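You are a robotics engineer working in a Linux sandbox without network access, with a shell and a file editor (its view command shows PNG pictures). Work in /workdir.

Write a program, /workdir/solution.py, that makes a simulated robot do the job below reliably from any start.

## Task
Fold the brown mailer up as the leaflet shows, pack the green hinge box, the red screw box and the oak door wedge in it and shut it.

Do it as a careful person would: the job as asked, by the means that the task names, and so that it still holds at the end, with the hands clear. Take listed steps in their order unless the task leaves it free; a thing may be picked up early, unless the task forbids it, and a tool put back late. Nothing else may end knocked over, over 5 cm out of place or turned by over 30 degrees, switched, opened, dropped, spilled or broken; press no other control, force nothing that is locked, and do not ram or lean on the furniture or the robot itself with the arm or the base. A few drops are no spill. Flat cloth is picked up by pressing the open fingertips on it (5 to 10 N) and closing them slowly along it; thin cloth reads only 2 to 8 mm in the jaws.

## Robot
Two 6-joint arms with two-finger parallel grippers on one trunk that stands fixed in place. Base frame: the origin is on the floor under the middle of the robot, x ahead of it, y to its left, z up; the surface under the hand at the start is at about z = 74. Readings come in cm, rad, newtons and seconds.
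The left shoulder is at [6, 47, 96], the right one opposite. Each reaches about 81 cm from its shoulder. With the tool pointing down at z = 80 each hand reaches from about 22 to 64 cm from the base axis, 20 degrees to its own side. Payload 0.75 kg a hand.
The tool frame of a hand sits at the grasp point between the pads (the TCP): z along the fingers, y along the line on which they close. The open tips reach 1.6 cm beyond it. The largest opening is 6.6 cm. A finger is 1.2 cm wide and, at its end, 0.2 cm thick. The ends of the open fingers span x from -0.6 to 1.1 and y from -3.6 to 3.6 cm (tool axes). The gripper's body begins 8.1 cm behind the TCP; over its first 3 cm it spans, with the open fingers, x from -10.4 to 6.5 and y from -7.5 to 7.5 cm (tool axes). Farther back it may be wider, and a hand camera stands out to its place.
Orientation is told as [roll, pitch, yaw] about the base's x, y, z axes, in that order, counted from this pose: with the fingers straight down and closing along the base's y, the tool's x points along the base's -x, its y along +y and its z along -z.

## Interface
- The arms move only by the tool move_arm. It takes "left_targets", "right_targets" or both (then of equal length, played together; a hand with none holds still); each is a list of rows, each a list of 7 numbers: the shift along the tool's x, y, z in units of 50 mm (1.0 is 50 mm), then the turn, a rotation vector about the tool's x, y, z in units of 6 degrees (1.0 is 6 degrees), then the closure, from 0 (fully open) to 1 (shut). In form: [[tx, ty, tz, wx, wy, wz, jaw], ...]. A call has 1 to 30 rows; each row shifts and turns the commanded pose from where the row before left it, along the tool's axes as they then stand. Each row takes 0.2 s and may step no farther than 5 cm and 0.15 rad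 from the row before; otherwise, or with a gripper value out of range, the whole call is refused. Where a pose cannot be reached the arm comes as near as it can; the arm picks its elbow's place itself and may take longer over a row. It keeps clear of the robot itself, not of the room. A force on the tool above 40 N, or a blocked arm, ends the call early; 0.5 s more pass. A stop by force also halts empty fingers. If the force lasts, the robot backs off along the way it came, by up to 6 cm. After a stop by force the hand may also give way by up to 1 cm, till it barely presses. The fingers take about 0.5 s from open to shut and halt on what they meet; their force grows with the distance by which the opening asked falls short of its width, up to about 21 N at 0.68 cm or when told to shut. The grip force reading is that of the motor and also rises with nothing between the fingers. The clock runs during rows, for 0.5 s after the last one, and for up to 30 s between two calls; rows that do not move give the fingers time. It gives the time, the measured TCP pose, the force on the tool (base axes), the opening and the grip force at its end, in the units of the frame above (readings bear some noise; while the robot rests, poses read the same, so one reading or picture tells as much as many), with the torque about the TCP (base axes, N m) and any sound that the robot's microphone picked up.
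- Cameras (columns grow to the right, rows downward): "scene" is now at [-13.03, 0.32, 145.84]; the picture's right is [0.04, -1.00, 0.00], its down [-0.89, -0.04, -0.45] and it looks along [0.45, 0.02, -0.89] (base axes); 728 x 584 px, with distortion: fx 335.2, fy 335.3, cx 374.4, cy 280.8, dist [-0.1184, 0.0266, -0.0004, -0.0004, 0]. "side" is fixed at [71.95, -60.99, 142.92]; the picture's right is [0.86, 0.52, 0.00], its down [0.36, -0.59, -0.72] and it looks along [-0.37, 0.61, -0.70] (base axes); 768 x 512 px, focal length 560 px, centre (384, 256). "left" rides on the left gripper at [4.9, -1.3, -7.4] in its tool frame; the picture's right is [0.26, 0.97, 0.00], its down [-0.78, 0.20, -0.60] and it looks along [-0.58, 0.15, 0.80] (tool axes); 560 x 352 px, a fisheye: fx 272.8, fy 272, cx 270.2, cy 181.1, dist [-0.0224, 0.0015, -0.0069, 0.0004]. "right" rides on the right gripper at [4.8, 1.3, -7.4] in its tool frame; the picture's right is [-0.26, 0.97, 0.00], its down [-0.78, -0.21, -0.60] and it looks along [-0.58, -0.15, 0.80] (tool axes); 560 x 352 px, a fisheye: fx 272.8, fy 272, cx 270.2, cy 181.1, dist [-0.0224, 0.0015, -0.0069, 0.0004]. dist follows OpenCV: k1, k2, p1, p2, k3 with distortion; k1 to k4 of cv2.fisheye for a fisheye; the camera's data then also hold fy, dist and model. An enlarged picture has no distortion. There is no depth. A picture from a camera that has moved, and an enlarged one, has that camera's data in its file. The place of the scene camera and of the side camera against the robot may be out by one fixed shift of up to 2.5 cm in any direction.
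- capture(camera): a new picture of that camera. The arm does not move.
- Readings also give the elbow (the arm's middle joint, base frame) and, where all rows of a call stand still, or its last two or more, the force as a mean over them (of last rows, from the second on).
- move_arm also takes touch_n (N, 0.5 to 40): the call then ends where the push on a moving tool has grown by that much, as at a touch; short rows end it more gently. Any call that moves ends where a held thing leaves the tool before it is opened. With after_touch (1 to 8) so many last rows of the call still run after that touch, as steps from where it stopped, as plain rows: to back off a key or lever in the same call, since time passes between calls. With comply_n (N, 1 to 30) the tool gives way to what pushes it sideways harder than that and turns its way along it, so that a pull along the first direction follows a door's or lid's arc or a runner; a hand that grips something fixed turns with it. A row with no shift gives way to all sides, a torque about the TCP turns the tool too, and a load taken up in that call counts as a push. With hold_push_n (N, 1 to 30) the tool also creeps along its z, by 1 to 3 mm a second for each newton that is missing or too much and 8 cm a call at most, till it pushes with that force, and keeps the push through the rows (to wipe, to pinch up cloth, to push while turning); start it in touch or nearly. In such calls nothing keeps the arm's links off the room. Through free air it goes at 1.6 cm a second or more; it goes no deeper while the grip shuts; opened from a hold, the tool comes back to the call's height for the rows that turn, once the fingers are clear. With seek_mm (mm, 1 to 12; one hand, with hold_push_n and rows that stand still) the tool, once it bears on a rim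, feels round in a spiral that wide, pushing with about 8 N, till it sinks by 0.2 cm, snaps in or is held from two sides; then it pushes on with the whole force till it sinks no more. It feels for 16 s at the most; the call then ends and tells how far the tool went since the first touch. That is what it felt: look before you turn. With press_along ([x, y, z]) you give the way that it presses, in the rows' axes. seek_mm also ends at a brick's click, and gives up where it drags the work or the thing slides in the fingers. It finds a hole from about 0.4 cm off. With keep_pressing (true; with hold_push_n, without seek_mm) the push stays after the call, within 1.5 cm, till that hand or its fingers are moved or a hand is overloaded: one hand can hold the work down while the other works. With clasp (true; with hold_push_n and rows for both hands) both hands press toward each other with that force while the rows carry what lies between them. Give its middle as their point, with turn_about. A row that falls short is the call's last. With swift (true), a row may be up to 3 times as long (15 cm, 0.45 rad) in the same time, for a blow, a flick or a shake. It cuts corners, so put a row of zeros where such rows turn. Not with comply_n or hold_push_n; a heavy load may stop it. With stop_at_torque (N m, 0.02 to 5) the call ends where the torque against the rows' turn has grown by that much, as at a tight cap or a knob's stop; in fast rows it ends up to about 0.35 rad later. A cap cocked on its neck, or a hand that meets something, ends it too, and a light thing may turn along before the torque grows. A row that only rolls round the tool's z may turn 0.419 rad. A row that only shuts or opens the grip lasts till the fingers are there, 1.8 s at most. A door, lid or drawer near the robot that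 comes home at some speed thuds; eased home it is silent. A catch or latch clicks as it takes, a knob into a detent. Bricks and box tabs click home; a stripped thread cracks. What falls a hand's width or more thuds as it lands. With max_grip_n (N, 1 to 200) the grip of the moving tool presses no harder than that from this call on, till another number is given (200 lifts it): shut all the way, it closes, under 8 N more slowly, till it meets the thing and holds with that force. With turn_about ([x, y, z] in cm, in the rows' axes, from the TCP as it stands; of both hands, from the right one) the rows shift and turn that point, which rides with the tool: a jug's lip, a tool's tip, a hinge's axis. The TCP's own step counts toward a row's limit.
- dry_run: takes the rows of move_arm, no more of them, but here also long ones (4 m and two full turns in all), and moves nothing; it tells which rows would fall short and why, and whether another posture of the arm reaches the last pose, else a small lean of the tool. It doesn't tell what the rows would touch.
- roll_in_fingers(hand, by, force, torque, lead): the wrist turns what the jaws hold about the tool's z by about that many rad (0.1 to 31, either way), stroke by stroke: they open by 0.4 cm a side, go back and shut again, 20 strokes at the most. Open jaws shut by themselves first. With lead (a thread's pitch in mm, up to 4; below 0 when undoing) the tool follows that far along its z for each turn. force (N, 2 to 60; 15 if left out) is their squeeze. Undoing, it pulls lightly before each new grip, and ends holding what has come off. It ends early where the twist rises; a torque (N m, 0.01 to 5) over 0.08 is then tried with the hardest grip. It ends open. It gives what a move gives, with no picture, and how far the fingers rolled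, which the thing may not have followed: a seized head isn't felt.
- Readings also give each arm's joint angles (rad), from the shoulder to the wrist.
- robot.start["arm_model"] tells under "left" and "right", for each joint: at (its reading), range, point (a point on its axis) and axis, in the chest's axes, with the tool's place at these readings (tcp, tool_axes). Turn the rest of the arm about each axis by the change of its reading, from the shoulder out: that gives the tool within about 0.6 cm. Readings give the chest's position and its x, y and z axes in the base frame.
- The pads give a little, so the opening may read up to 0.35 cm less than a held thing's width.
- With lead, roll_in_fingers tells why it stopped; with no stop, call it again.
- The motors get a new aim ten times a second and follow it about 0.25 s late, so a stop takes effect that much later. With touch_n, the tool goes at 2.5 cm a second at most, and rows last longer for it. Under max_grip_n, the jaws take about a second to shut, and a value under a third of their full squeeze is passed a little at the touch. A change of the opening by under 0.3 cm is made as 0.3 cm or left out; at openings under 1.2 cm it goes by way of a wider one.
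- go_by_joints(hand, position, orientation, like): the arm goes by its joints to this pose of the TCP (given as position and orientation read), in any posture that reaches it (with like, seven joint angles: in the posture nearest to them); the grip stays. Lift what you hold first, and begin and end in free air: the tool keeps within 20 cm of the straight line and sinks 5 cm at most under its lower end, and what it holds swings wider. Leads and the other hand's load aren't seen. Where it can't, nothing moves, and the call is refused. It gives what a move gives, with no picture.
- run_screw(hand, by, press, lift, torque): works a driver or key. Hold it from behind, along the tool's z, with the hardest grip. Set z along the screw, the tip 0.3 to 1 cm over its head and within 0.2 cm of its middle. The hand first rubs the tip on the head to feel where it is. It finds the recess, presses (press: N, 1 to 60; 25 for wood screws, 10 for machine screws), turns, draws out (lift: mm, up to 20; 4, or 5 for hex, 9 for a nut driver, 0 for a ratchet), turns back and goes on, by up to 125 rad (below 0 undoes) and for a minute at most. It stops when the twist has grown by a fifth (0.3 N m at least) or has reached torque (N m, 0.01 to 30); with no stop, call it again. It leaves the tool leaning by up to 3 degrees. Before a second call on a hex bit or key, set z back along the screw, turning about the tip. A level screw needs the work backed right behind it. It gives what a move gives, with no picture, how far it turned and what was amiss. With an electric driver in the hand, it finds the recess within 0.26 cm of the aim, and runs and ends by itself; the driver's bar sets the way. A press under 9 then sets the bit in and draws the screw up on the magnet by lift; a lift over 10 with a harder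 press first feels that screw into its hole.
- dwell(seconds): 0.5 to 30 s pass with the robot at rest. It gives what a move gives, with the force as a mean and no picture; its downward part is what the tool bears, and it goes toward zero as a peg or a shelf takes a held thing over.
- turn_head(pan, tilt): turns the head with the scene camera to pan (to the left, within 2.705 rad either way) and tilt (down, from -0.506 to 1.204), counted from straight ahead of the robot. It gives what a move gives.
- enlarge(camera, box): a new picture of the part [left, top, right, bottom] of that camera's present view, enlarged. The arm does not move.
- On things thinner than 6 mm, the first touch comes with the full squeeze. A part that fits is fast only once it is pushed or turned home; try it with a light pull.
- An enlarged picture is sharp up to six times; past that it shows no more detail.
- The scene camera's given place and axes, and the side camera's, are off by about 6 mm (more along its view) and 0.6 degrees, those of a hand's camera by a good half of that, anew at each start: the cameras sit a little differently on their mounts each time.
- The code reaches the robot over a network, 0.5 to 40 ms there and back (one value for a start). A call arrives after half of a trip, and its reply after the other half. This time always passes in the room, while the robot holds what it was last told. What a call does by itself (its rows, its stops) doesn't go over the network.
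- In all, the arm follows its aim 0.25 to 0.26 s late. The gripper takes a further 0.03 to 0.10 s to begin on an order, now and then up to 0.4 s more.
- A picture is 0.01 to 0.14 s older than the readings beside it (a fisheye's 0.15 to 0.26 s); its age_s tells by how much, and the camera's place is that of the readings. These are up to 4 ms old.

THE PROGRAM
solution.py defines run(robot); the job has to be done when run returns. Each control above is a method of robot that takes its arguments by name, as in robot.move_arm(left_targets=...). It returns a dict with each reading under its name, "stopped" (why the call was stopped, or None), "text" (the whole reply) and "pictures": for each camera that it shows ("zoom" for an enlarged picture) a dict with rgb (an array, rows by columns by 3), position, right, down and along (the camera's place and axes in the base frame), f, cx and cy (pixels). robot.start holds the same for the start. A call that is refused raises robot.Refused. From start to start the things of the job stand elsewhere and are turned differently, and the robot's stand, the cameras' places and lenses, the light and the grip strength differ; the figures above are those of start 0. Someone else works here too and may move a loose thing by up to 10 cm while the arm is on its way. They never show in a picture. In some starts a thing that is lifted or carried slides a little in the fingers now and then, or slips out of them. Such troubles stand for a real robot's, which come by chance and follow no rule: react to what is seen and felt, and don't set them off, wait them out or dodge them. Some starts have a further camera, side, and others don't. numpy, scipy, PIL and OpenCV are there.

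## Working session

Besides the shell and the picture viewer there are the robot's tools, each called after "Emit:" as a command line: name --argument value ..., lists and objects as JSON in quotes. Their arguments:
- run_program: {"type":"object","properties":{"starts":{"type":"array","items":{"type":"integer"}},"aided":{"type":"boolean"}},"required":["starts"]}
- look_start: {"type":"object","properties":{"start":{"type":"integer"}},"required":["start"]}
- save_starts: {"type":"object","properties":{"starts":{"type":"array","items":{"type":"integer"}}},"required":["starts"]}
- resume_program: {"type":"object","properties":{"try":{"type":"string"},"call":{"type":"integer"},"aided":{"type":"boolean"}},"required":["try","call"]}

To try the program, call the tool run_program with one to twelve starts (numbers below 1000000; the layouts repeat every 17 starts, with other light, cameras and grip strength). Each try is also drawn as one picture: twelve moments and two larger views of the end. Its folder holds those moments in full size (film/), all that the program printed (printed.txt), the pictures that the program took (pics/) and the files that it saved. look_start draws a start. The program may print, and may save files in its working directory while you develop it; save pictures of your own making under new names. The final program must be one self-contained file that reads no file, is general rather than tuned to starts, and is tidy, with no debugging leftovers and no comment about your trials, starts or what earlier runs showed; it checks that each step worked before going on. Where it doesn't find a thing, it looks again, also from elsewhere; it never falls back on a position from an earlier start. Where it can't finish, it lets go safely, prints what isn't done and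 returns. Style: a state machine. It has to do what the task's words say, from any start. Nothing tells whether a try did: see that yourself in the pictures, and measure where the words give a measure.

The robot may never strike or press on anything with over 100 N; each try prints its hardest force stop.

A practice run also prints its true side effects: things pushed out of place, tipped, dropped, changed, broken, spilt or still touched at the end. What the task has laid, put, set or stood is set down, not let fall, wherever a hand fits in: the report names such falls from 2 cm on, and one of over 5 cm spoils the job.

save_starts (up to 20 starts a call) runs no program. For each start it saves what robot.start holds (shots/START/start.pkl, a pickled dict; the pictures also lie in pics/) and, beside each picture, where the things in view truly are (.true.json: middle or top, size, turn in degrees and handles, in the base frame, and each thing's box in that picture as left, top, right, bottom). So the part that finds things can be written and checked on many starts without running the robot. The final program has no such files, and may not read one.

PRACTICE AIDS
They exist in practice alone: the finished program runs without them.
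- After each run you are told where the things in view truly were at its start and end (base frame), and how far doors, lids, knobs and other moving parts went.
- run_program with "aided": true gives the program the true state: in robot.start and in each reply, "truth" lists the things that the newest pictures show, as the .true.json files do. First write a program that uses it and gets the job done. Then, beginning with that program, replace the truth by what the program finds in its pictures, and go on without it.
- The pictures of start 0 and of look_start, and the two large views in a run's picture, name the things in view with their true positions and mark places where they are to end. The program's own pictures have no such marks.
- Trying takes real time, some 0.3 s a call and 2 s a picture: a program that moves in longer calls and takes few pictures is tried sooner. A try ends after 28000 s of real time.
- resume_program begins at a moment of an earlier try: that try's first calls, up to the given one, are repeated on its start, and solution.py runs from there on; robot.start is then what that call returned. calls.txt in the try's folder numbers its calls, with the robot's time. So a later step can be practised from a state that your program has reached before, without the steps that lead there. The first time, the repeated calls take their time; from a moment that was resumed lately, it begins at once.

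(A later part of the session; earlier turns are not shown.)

View /workdir/v/a.png

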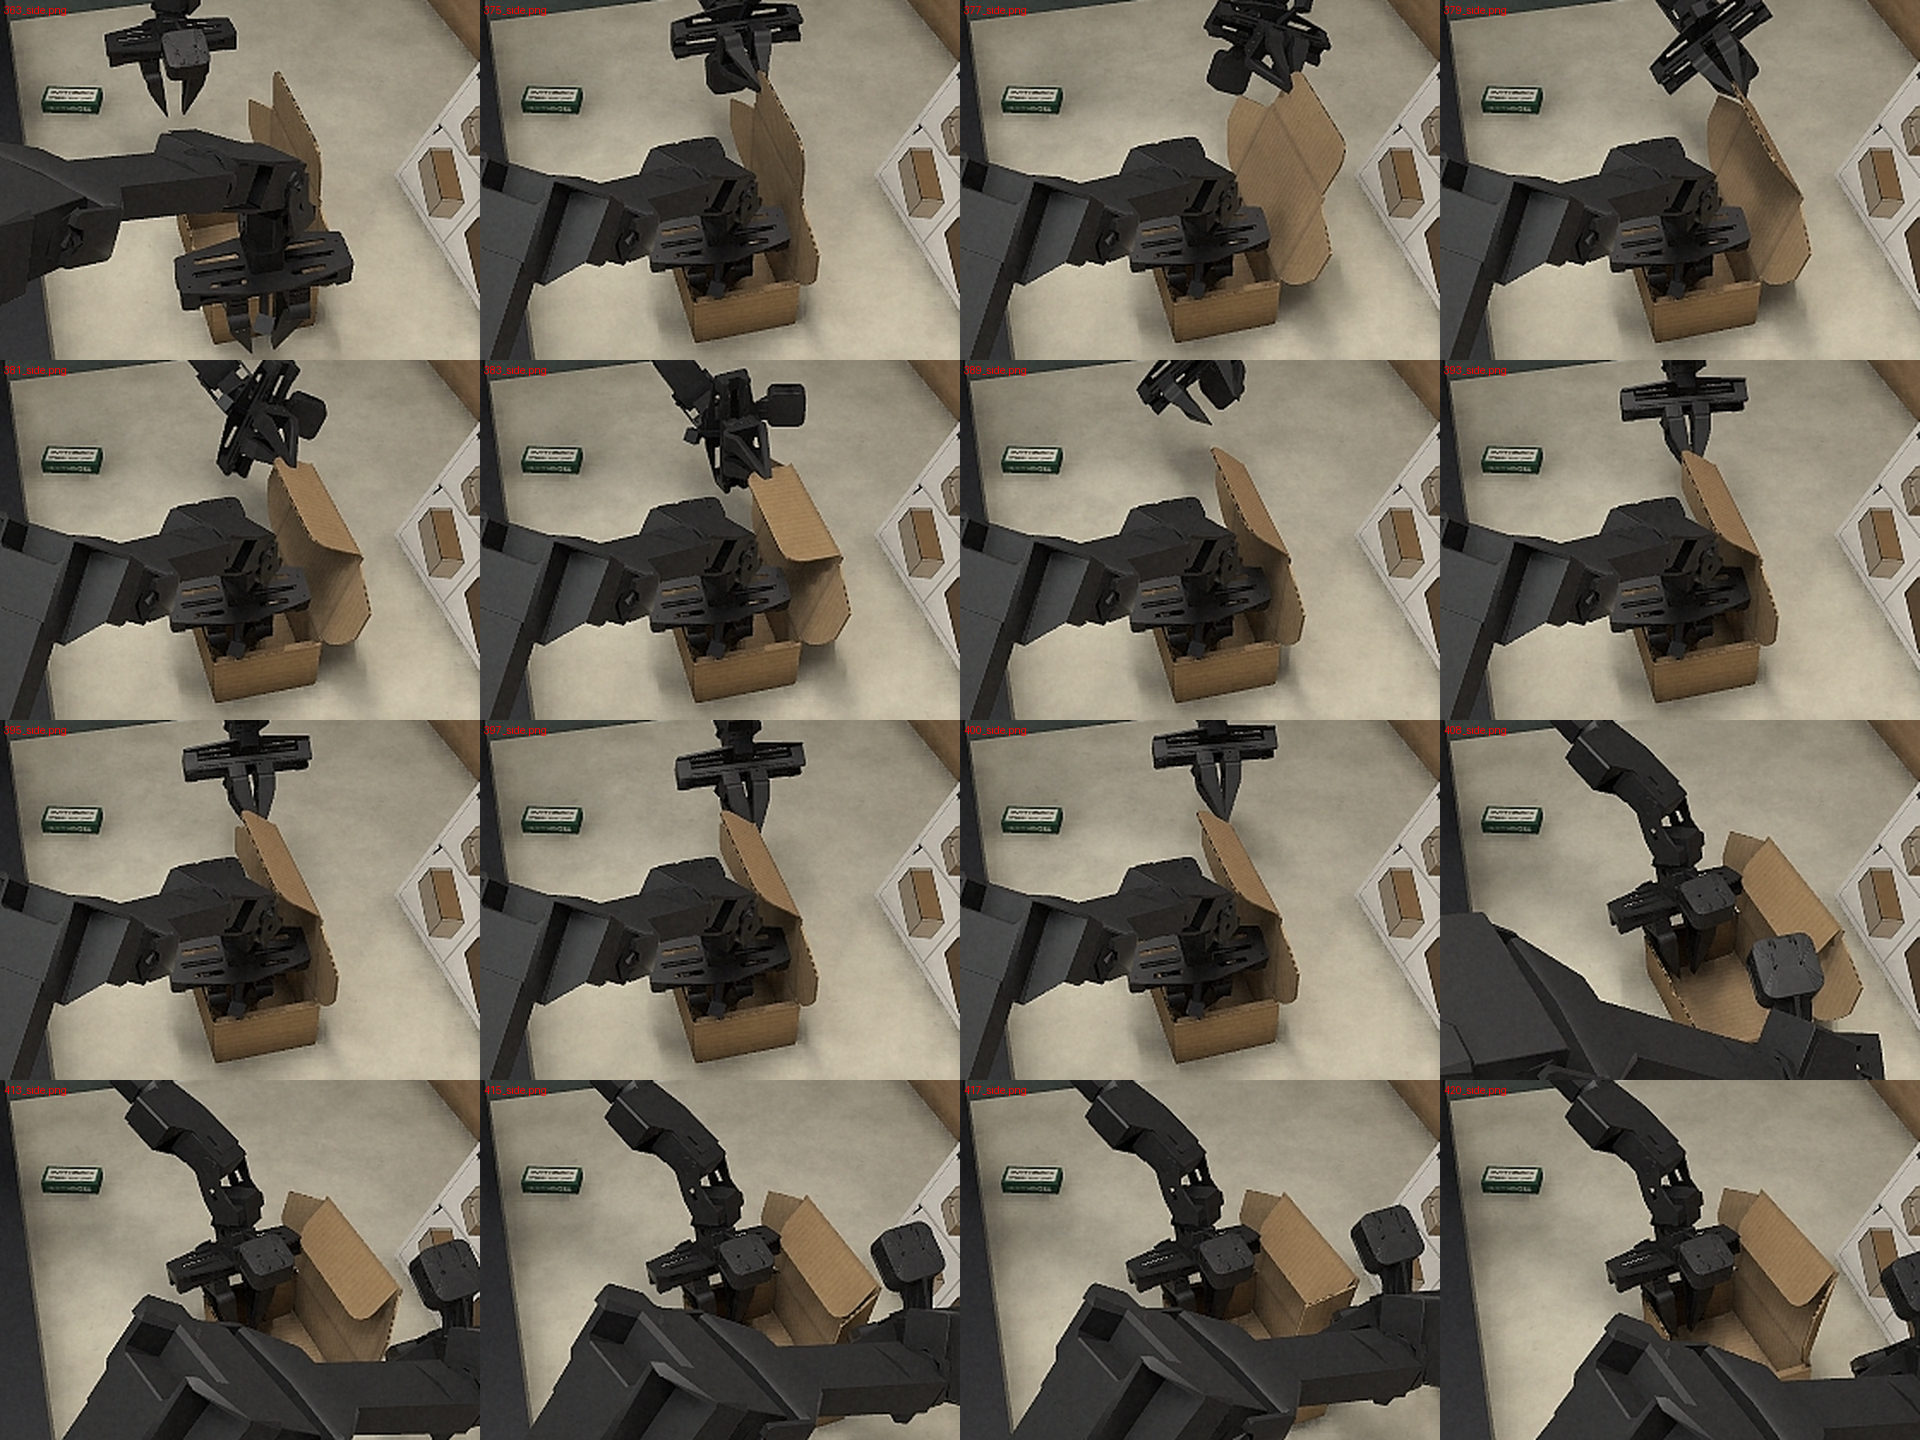

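```bash
cd /workdir; ls; ls src; wc -l src/*.py *.py
```

```text
__pycache__
an1.py
an2.py
an3.py
an4.py
an5.py
an6.py
an7.py
an8.py
cal18.pkl
cal4.pkl
cal6.pkl
calposes.pkl
cam.py
dev.py
ex_ear.py
ex_lid.py
ex_side.py
fit0.py
geo0.py
harness.py
mont.py
pics
rp.sh
runs
shots
solution.py
src
srch.py
start0
t1.py
t2.py
v
p0_head.py
p1_arm.py
p2_card.py
p3_room.py
   85 src/p0_head.py
  208 src/p1_arm.py
   90 src/p2_card.py
  140 src/p3_room.py
   15 an1.py
   16 an2.py
   27 an3.py
   16 an4.py
   11 an5.py
   17 an6.py
   41 an7.py
   20 an8.py
   16 cam.py
  193 dev.py
   21 ex_ear.py
   28 ex_lid.py
  106 ex_side.py
   46 fit0.py
   18 geo0.py
  182 harness.py
   17 mont.py
   41 solution.py
   15 srch.py
    6 t1.py
   27 t2.py
 1402 total
```

```bash
cd /workdir; cat src/p0_head.py src/p1_arm.py src/p2_card.py
```

```text
"""Fold a roll-end mailer, pack three things in it and shut it, with two arms.

Lengths are in cm, forces in N, angles in degrees unless they are joint angles.
The mailer's own frame has its origin under the middle of its floor, X along
its long side, Y toward the lid and z up from the table.
"""
import heapq
import re
from collections import namedtuple

import cv2
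import numpy as np
from scipy.ndimage import map_coordinates
from scipy.optimize import least_squares
from scipy.spatial import cKDTree
from scipy.spatial.transform import Rotation

LEFT, RIGHT = "left", "right"
HANDS = (LEFT, RIGHT)
OTHER = {LEFT: RIGHT, RIGHT: LEFT}
SIGN = {LEFT: -1, RIGHT: 1}
TABLE_Z = 74.0


class Trouble(Exception):
    """A step did not come out as it should."""


# --------------------------------------------------------------------------
# Geometry
# --------------------------------------------------------------------------

def vec(*values):
    return np.array(values, float)


def unit(v):
    return np.asarray(v, float) / np.linalg.norm(v)


def sin(degrees):
    return np.sin(np.radians(degrees))


def cos(degrees):
    return np.cos(np.radians(degrees))


def wrap(degrees, period=360):
    return (degrees + period / 2) % period - period / 2


def rot(rotvec):
    """Rotation matrix of a rotation vector in radians."""
    angle = np.linalg.norm(rotvec)
    if angle < 1e-12:
        return np.eye(3)
    x, y, z = np.asarray(rotvec, float) / angle
    cross = np.array([[0, -z, y], [z, 0, -x], [-y, x, 0]])
    return np.eye(3) + np.sin(angle) * cross + (1 - np.cos(angle)) * cross @ cross


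def unrot(matrix):
    return Rotation.from_matrix(matrix).as_rotvec()


def about_x(degrees):
    return rot([np.radians(degrees), 0, 0])


def about_y(degrees):
    return rot([0, np.radians(degrees), 0])


def about_z(degrees):
    return rot([0, 0, np.radians(degrees)])


def aim(azimuth, pitch, roll=0):
    """Tool axes for fingers that point along an azimuth and down by a pitch.

    With no roll the jaws close along a level line.
    """
    level = np.array([[0, 0, 1], [0, 1, 0], [-1, 0, 0]], float)
    return about_z(azimuth) @ about_y(pitch) @ level @ about_z(roll)
# --------------------------------------------------------------------------
# Arms
# --------------------------------------------------------------------------

JOINTS = [0, 1, 3, 4, 5, 6]
FULL_GAP = 6.59
TIP = 1.6
JOINT_SLACK = vec(3, 12, 9, 4, 4, 7) / 1000       # rad that friction leaves undone
JOINT_STIFFNESS = vec(75, 220, 150, 25, 100, 15)  # N m per rad
USUAL_POSTURE = vec(0.8, 0.5, 1.6, 0, 0.9, 0)
NO_PUSH = np.zeros(3)

# Where the TCP is to be, the opening of the jaws and the force that the tool is to exert.
Way = namedtuple("Way", "p R gap push")


class Arm:
    """One arm's kinematics, its calibration and what it was last told."""

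    def __init__(self, name, start):
        model, chest = start["arm_model"][name], np.array(start["chest position"])
        self.name = name
        self.q_zero = np.array(model["at"])[JOINTS]
        self.points = np.array(model["point"])[JOINTS] + chest
        self.axes = np.array([unit(model["axis"][j]) for j in JOINTS])
        self.limits = np.array(model["range"])[JOINTS]
        self.tcp = np.array(model["tcp"]) + chest
        self.tool = Rotation.from_matrix(np.array(model["tool_axes"]).T).as_matrix()
        self.offset, self.gain, self.shift = np.zeros(6), np.zeros(6), np.zeros(3)
        self.gap = FULL_GAP
        self.read(start)
        self.restart()

    def read(self, reply):
        name = self.name
        self.q_read = np.array(reply[name + "_joint angles"])[JOINTS]
        turn = Rotation.from_euler("xyz", reply[name + "_orientation"]).as_matrix()
        self.pose_read = np.array(reply[name + "_position"]), turn @ np.diag([-1.0, 1, -1])
        self.width = reply[name + "_grip_width"]
        self.force = np.array(reply[name + "_contact_force"])

    def restart(self):
        """Take the measured pose as the commanded one, as the robot does after a stop."""
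        self.command = self.pose_read
        self.q = self.true_joints(self.q_read)
        self.slack, self.give = np.zeros(6), np.zeros(6)
        self.push = NO_PUSH

    def true_joints(self, q):
        return q + self.offset + self.gain * (q - USUAL_POSTURE)

    def read_joints(self, q):
        return (q - self.offset + self.gain * USUAL_POSTURE) / (1 + self.gain)

    def chain(self, q):
        """TCP, tool axes, Jacobian and joint places by the robot's own model."""
        turn, shift, axes, places = np.eye(3), np.zeros(3), [], []
        for axis, point, angle in zip(self.axes, self.points, q - self.q_zero):
            axes.append(turn @ axis)
            places.append(turn @ point + shift)
            step = rot(axis * angle)
            shift, turn = shift + turn @ (point - step @ point), turn @ step
        p, axes, places = turn @ self.tcp + shift, np.array(axes), np.array(places)
        return p, turn @ self.tool, np.vstack([np.cross(axes, p - places).T, axes.T]), places

    def pose(self, q=None):
        """The true pose of the TCP at the given joint angles, or as it stands."""
        p, R = self.chain(self.true_joints(self.q_read) if q is None else q)[:2]
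        return p + self.shift, R

    def solve(self, way, q, rounds=30):
        """Joint angles near q that reach a way point, or None."""
        weight = vec(1, 1, 1, 20, 20, 20)
        low, high = self.limits.T + self.offset + vec(0.02, -0.02)[:, None]
        for _ in range(rounds):
            p, R, jacobian, _ = self.chain(q)
            miss = np.r_[way.p - self.shift - p, unrot(way.R @ R.T)] * weight
            if np.abs(miss).max() < 3e-3:
                break
            jacobian = jacobian * weight[:, None]
            step = np.linalg.solve(jacobian.T @ jacobian + 0.05 * np.eye(6), jacobian.T @ miss)
            q = np.clip(q + step * min(1, 0.4 / np.abs(step).max()), low, high)
        return q if np.linalg.norm(miss) < 0.1 else None

    def posture(self, way):
        """Joint angles for a way point with the wrist bent the usual way, or None."""
        found = []
        for roll in (0, 1.4, -1.4):
            for spin in (0, 2, -2):
                q = self.solve(way, vec(0.8, 0.4, 1.7, roll, 0.9, spin), 50)
                if q is not None and q[4] > 0.1:
                    found.append(q)
            if found:
                return min(found, key=lambda q: abs(q[3]))
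        return None

    def line(self, ways, step, turn_step):
        """Joint angles, opening and push along straight lines through way points."""
        last, q, out = Way(*self.pose(self.q), self.gap, self.push), self.q, []
        for way in ways:
            turn = unrot(way.R @ last.R.T)
            count = max(1, int(np.ceil(max(np.linalg.norm(way.p - last.p) / step,
                                           np.linalg.norm(turn) / turn_step))))
            for part in np.arange(1, count + 1) / count:
                q = self.solve(Way(last.p + (way.p - last.p) * part, rot(turn * part) @ last.R, 0, 0), q)
                if q is None:
                    raise Trouble(f"the {self.name} hand cannot reach {np.round(way.p)}")
                out.append((q, last.gap + (way.gap - last.gap) * part, last.push + (way.push - last.push) * part))
            last = way
        return out

    def swing(self, postures, gap):
        """The same along straight lines in joint space."""
        out, last = [], self.q
        for goal in postures:
            count = max(1, int(np.abs(goal - last).max() / 0.14))
            while True:
                qs = np.linspace(last, goal, count + 1)
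                poses = [self.pose(q) for q in qs]
                if all(np.linalg.norm(a[0] - b[0]) < 3.8 and np.linalg.norm(unrot(a[1] @ b[1].T)) < 0.12
                       for a, b in zip(poses, poses[1:])):
                    break
                count += 1 + count // 6
            out += [(q, gap, NO_PUSH) for q in qs[1:]]
            last = goal
        return out

    def rows(self, q, gap, push, last):
        """Rows of move_arm that bring the true joints to q, allowing for friction and the push."""
        give = self.chain(q)[2][:3].T @ push / 100 / JOINT_STIFFNESS
        self.slack = np.clip(self.slack + 2 * (q + give - self.q - self.give), -JOINT_SLACK, JOINT_SLACK)
        self.q, self.push, self.give = q, push, give
        if last or abs(gap - self.gap) > 0.35:
            self.gap = gap
        p, R = self.chain(self.read_joints(q) + self.slack + give)[:2]
        p0, R0 = self.command
        shift, turn = R0.T @ (p - p0), unrot(R0.T @ R)
        self.command = p, R
        count = int(max(np.linalg.norm(shift) / 4.9, np.linalg.norm(turn) / 0.148)) + 1
        closure = float(np.clip(1 - self.gap / FULL_GAP, 0, 1))
        return [[*(rot(-turn * k / count) @ shift / count / 5).tolist(),
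                 *(np.degrees(turn) / count / 6).tolist(), closure] for k in range(count)]


class Body:
    """Both arms and the cameras."""

    def __init__(self, robot):
        self.robot = robot
        self.arms = {hand: Arm(hand, robot.start) for hand in HANDS}

    def note(self, reply):
        for arm in self.arms.values():
            if arm.name + "_joint angles" in reply:
                arm.read(reply)
        return reply

    def play(self, paths, carrying=False, **options):
        """Play joint paths of one or both arms together; a stop is trouble.

        Card slides off a finger as it folds, which ends a call too; then the rest is played.
        """
        length = max(len(path) for path in paths.values())
        rows, steps = {hand: [] for hand in paths}, []
        for k in range(length):
            new = {hand: self.arms[hand].rows(*path[min(k, len(path) - 1)], k >= len(path) - 1)
                   for hand, path in paths.items()}
            count = max(len(part) for part in new.values())
            steps += [k] * count
            for hand, part in new.items():
                rows[hand] += part + [[0.0] * 6 + part[-1][6:]] * (count - len(part))
        for k in range(0, len(steps), 30):
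            reply = self.note(self.robot.move_arm(**{h + "_targets": r[k:k + 30] for h, r in rows.items()}, **options))
            stop = reply["stopped"]
            short = [hand for hand in paths if any(hand in key and "reach" in key for key in reply)]
            if not stop and not short:
                continue
            rest = {hand: [(arm.q, arm.gap, arm.push)] for hand, arm in self.arms.items()}
            for hand in HANDS if stop else paths:
                self.arms[hand].restart()
            if carrying or "left the tool" not in (stop or ""):
                raise Trouble(stop or f"the {short[0]} hand fell short")
            row = re.search(r"row (\d+)", stop)
            done = steps[min(k + (int(row[1]) if row else 30), len(steps) - 1)]
            return self.play(rest | {hand: path[min(done, len(path) - 1):] for hand, path in paths.items()}, **options)

    def move(self, ways, step=2.0, turn_step=0.1, **options):
        """Move hands along straight lines; ways holds a list of way points for each hand."""
        self.play({hand: self.arms[hand].line(points, step, turn_step) for hand, points in ways.items()}, **options)

    def swing(self, ways):
        """Move hands through free air by their joints."""
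        paths = {}
        for hand, points in ways.items():
            postures = [self.arms[hand].posture(way) for way in points]
            if any(q is None for q in postures):
                raise Trouble(f"the {hand} arm has no posture for the next step")
            paths[hand] = self.arms[hand].swing(postures, points[-1].gap)
        self.play(paths)

    def grip(self, hand, gap, **options):
        arm = self.arms[hand]
        self.play({hand: [(arm.q, gap, arm.push)] * 2}, **options)

    def picture(self, camera, box=None):
        if box is None:
            return self.note(self.robot.capture(camera=camera))["pictures"][camera]
        return self.note(self.robot.enlarge(camera=camera, box=[int(v) for v in box]))["pictures"]["zoom"]
# --------------------------------------------------------------------------
# The mailer
# --------------------------------------------------------------------------

CARD = 0.3
FLOOR_X, FLOOR_Y = 9.58, 5.65
EAR_X, RIDGE_X, INNER_X, STRIP_X = 9.23, 15.89, 16.57, 22.4
LID_Y, TUCK_Y, END_Y = 11.94, 22.9, 28.45
WING_X, WING_END = 8.43, 13.6
WALL = 6.28

# A panel of the flat blank: the panel it hangs on, a point and the axis of its crease, and its outline.
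Panel = namedtuple("Panel", "parent point axis outline")


def make_panels():
    def flip(outline, x, y):
        return [(u * x, v * y) for u, v in outline]

    def whole(half):
        return half + flip(half, -1, 1)[::-1]

    ear = [(EAR_X, 5.95), (14.0, 5.95), (14.26, 6.25), (14.26, 10.1), (11.85, 11.47), (EAR_X, 11.68)]
    wing = [(WING_X, 12.1), (9.6, 12.25), (11, 13.15), (12.3, 14.6), (WING_END, 16.5), (WING_END, 20.1), (WING_X, 22.1)]
    inner = [(INNER_X, 5.35), (STRIP_X, 5.1), (STRIP_X, 3.98), (22.65, 3.85), (22.65, 2.0), (STRIP_X, 1.87)]
    panels = {
        "floor": (None, (0, 0), (0, 0), whole([(FLOOR_X, -FLOOR_Y), (FLOOR_X, FLOOR_Y)])),
        "front wall": ("floor", (0, -FLOOR_Y), (-1, 0),
                       whole([(EAR_X, -FLOOR_Y), (EAR_X, -11.9), (1.05, -11.9), (0.85, -11.25), (0.4, -10.9)])),
        "back wall": ("floor", (0, FLOOR_Y), (1, 0), whole([(EAR_X, FLOOR_Y), (EAR_X, LID_Y)])),
        "lid": ("back wall", (0, LID_Y), (1, 0), whole([(WING_X, LID_Y), (WING_X, TUCK_Y)])),
        "tuck flap": ("lid", (0, TUCK_Y), (1, 0),
                      whole([(7.9, TUCK_Y), (7.9, 26.4), (7.65, 27.4), (6.9, 28.15), (5.9, END_Y)])),
    }
    for hand, s in SIGN.items():
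        for name, parent, x, outline in (
                ("front ear", "front wall", EAR_X, flip(ear, 1, -1)),
                ("back ear", "back wall", EAR_X, ear),
                ("lid wing", "lid", WING_X, wing),
                ("outer wall", "floor", FLOOR_X, [(FLOOR_X, -5.75), (RIDGE_X, -5.75), (RIDGE_X, 5.75), (FLOOR_X, 5.75)]),
                ("wall top", f"{hand} outer wall", RIDGE_X,
                 [(RIDGE_X, -5.37), (INNER_X, -5.35), (INNER_X, 5.35), (RIDGE_X, 5.37)]),
                ("inner wall", f"{hand} wall top", INNER_X, inner + flip(inner, 1, -1)[::-1])):
            panels[f"{hand} {name}"] = (parent, (s * x, 0), (0, -s), flip(outline, s, 1))
    return {name: Panel(parent, vec(*point, CARD / 2), vec(*axis, 0), np.c_[outline, np.full(len(outline), CARD / 2)])
            for name, (parent, point, axis, outline) in panels.items()}


PANELS = make_panels()


class Mailer:
    """Where the mailer lies and how far its creases are folded."""

    def __init__(self, x, y, yaw, folds=None):
        self.x, self.y, self.yaw = x, y, yaw
        self.folds = {name: 0.0 for name in PANELS if name != "floor"} | dict(folds or {})
        self.origin, self.axes = vec(x, y, TABLE_Z), about_z(yaw)

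    def frames(self):
        """For each panel, the turn and shift that take it from the flat blank to the base frame."""
        out = {"floor": (self.axes, self.origin)}
        for name, panel in PANELS.items():
            if panel.parent:
                turn, shift = out[panel.parent]
                fold = rot(panel.axis * np.radians(self.folds[name]))
                out[name] = turn @ fold, shift + turn @ (panel.point - fold @ panel.point)
        return out

    def outlines(self):
        return {name: PANELS[name].outline @ turn.T + shift for name, (turn, shift) in self.frames().items()}

    def way(self, hand, tip, axes, gap=0.0, finger=None, push=(0, 0, 0)):
        """A way point from where the fingertips are to be, in the mailer's frame.

        It is written for the right hand and mirrored for the left one. With finger (a direction)
        the tip is that of the finger on that side, else the middle between both.
        """
        mirror = np.diag([SIGN[hand], 1.0, 1.0])
        side = 0 if finger is None else np.sign(axes[:, 1] @ finger)
        tcp = np.array(tip, float) - axes @ vec(0, side * gap / 2, TIP)
        turn = self.axes @ mirror
        return Way(self.origin + turn @ tcp, turn @ axes @ np.diag([1.0, SIGN[hand], 1.0]), gap, turn @ np.array(push, float))

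    def tip(self, arm, finger=None):
        """Where an arm's fingertips are, in the same terms."""
        p, R = arm.pose()
        back = np.diag([SIGN[arm.name], 1.0, 1.0]) @ self.axes.T
        side = 0 if finger is None else np.sign((back @ R[:, 1]) @ finger)
        return back @ (p + R @ vec(0, side * arm.width / 2, TIP) - self.origin)
```

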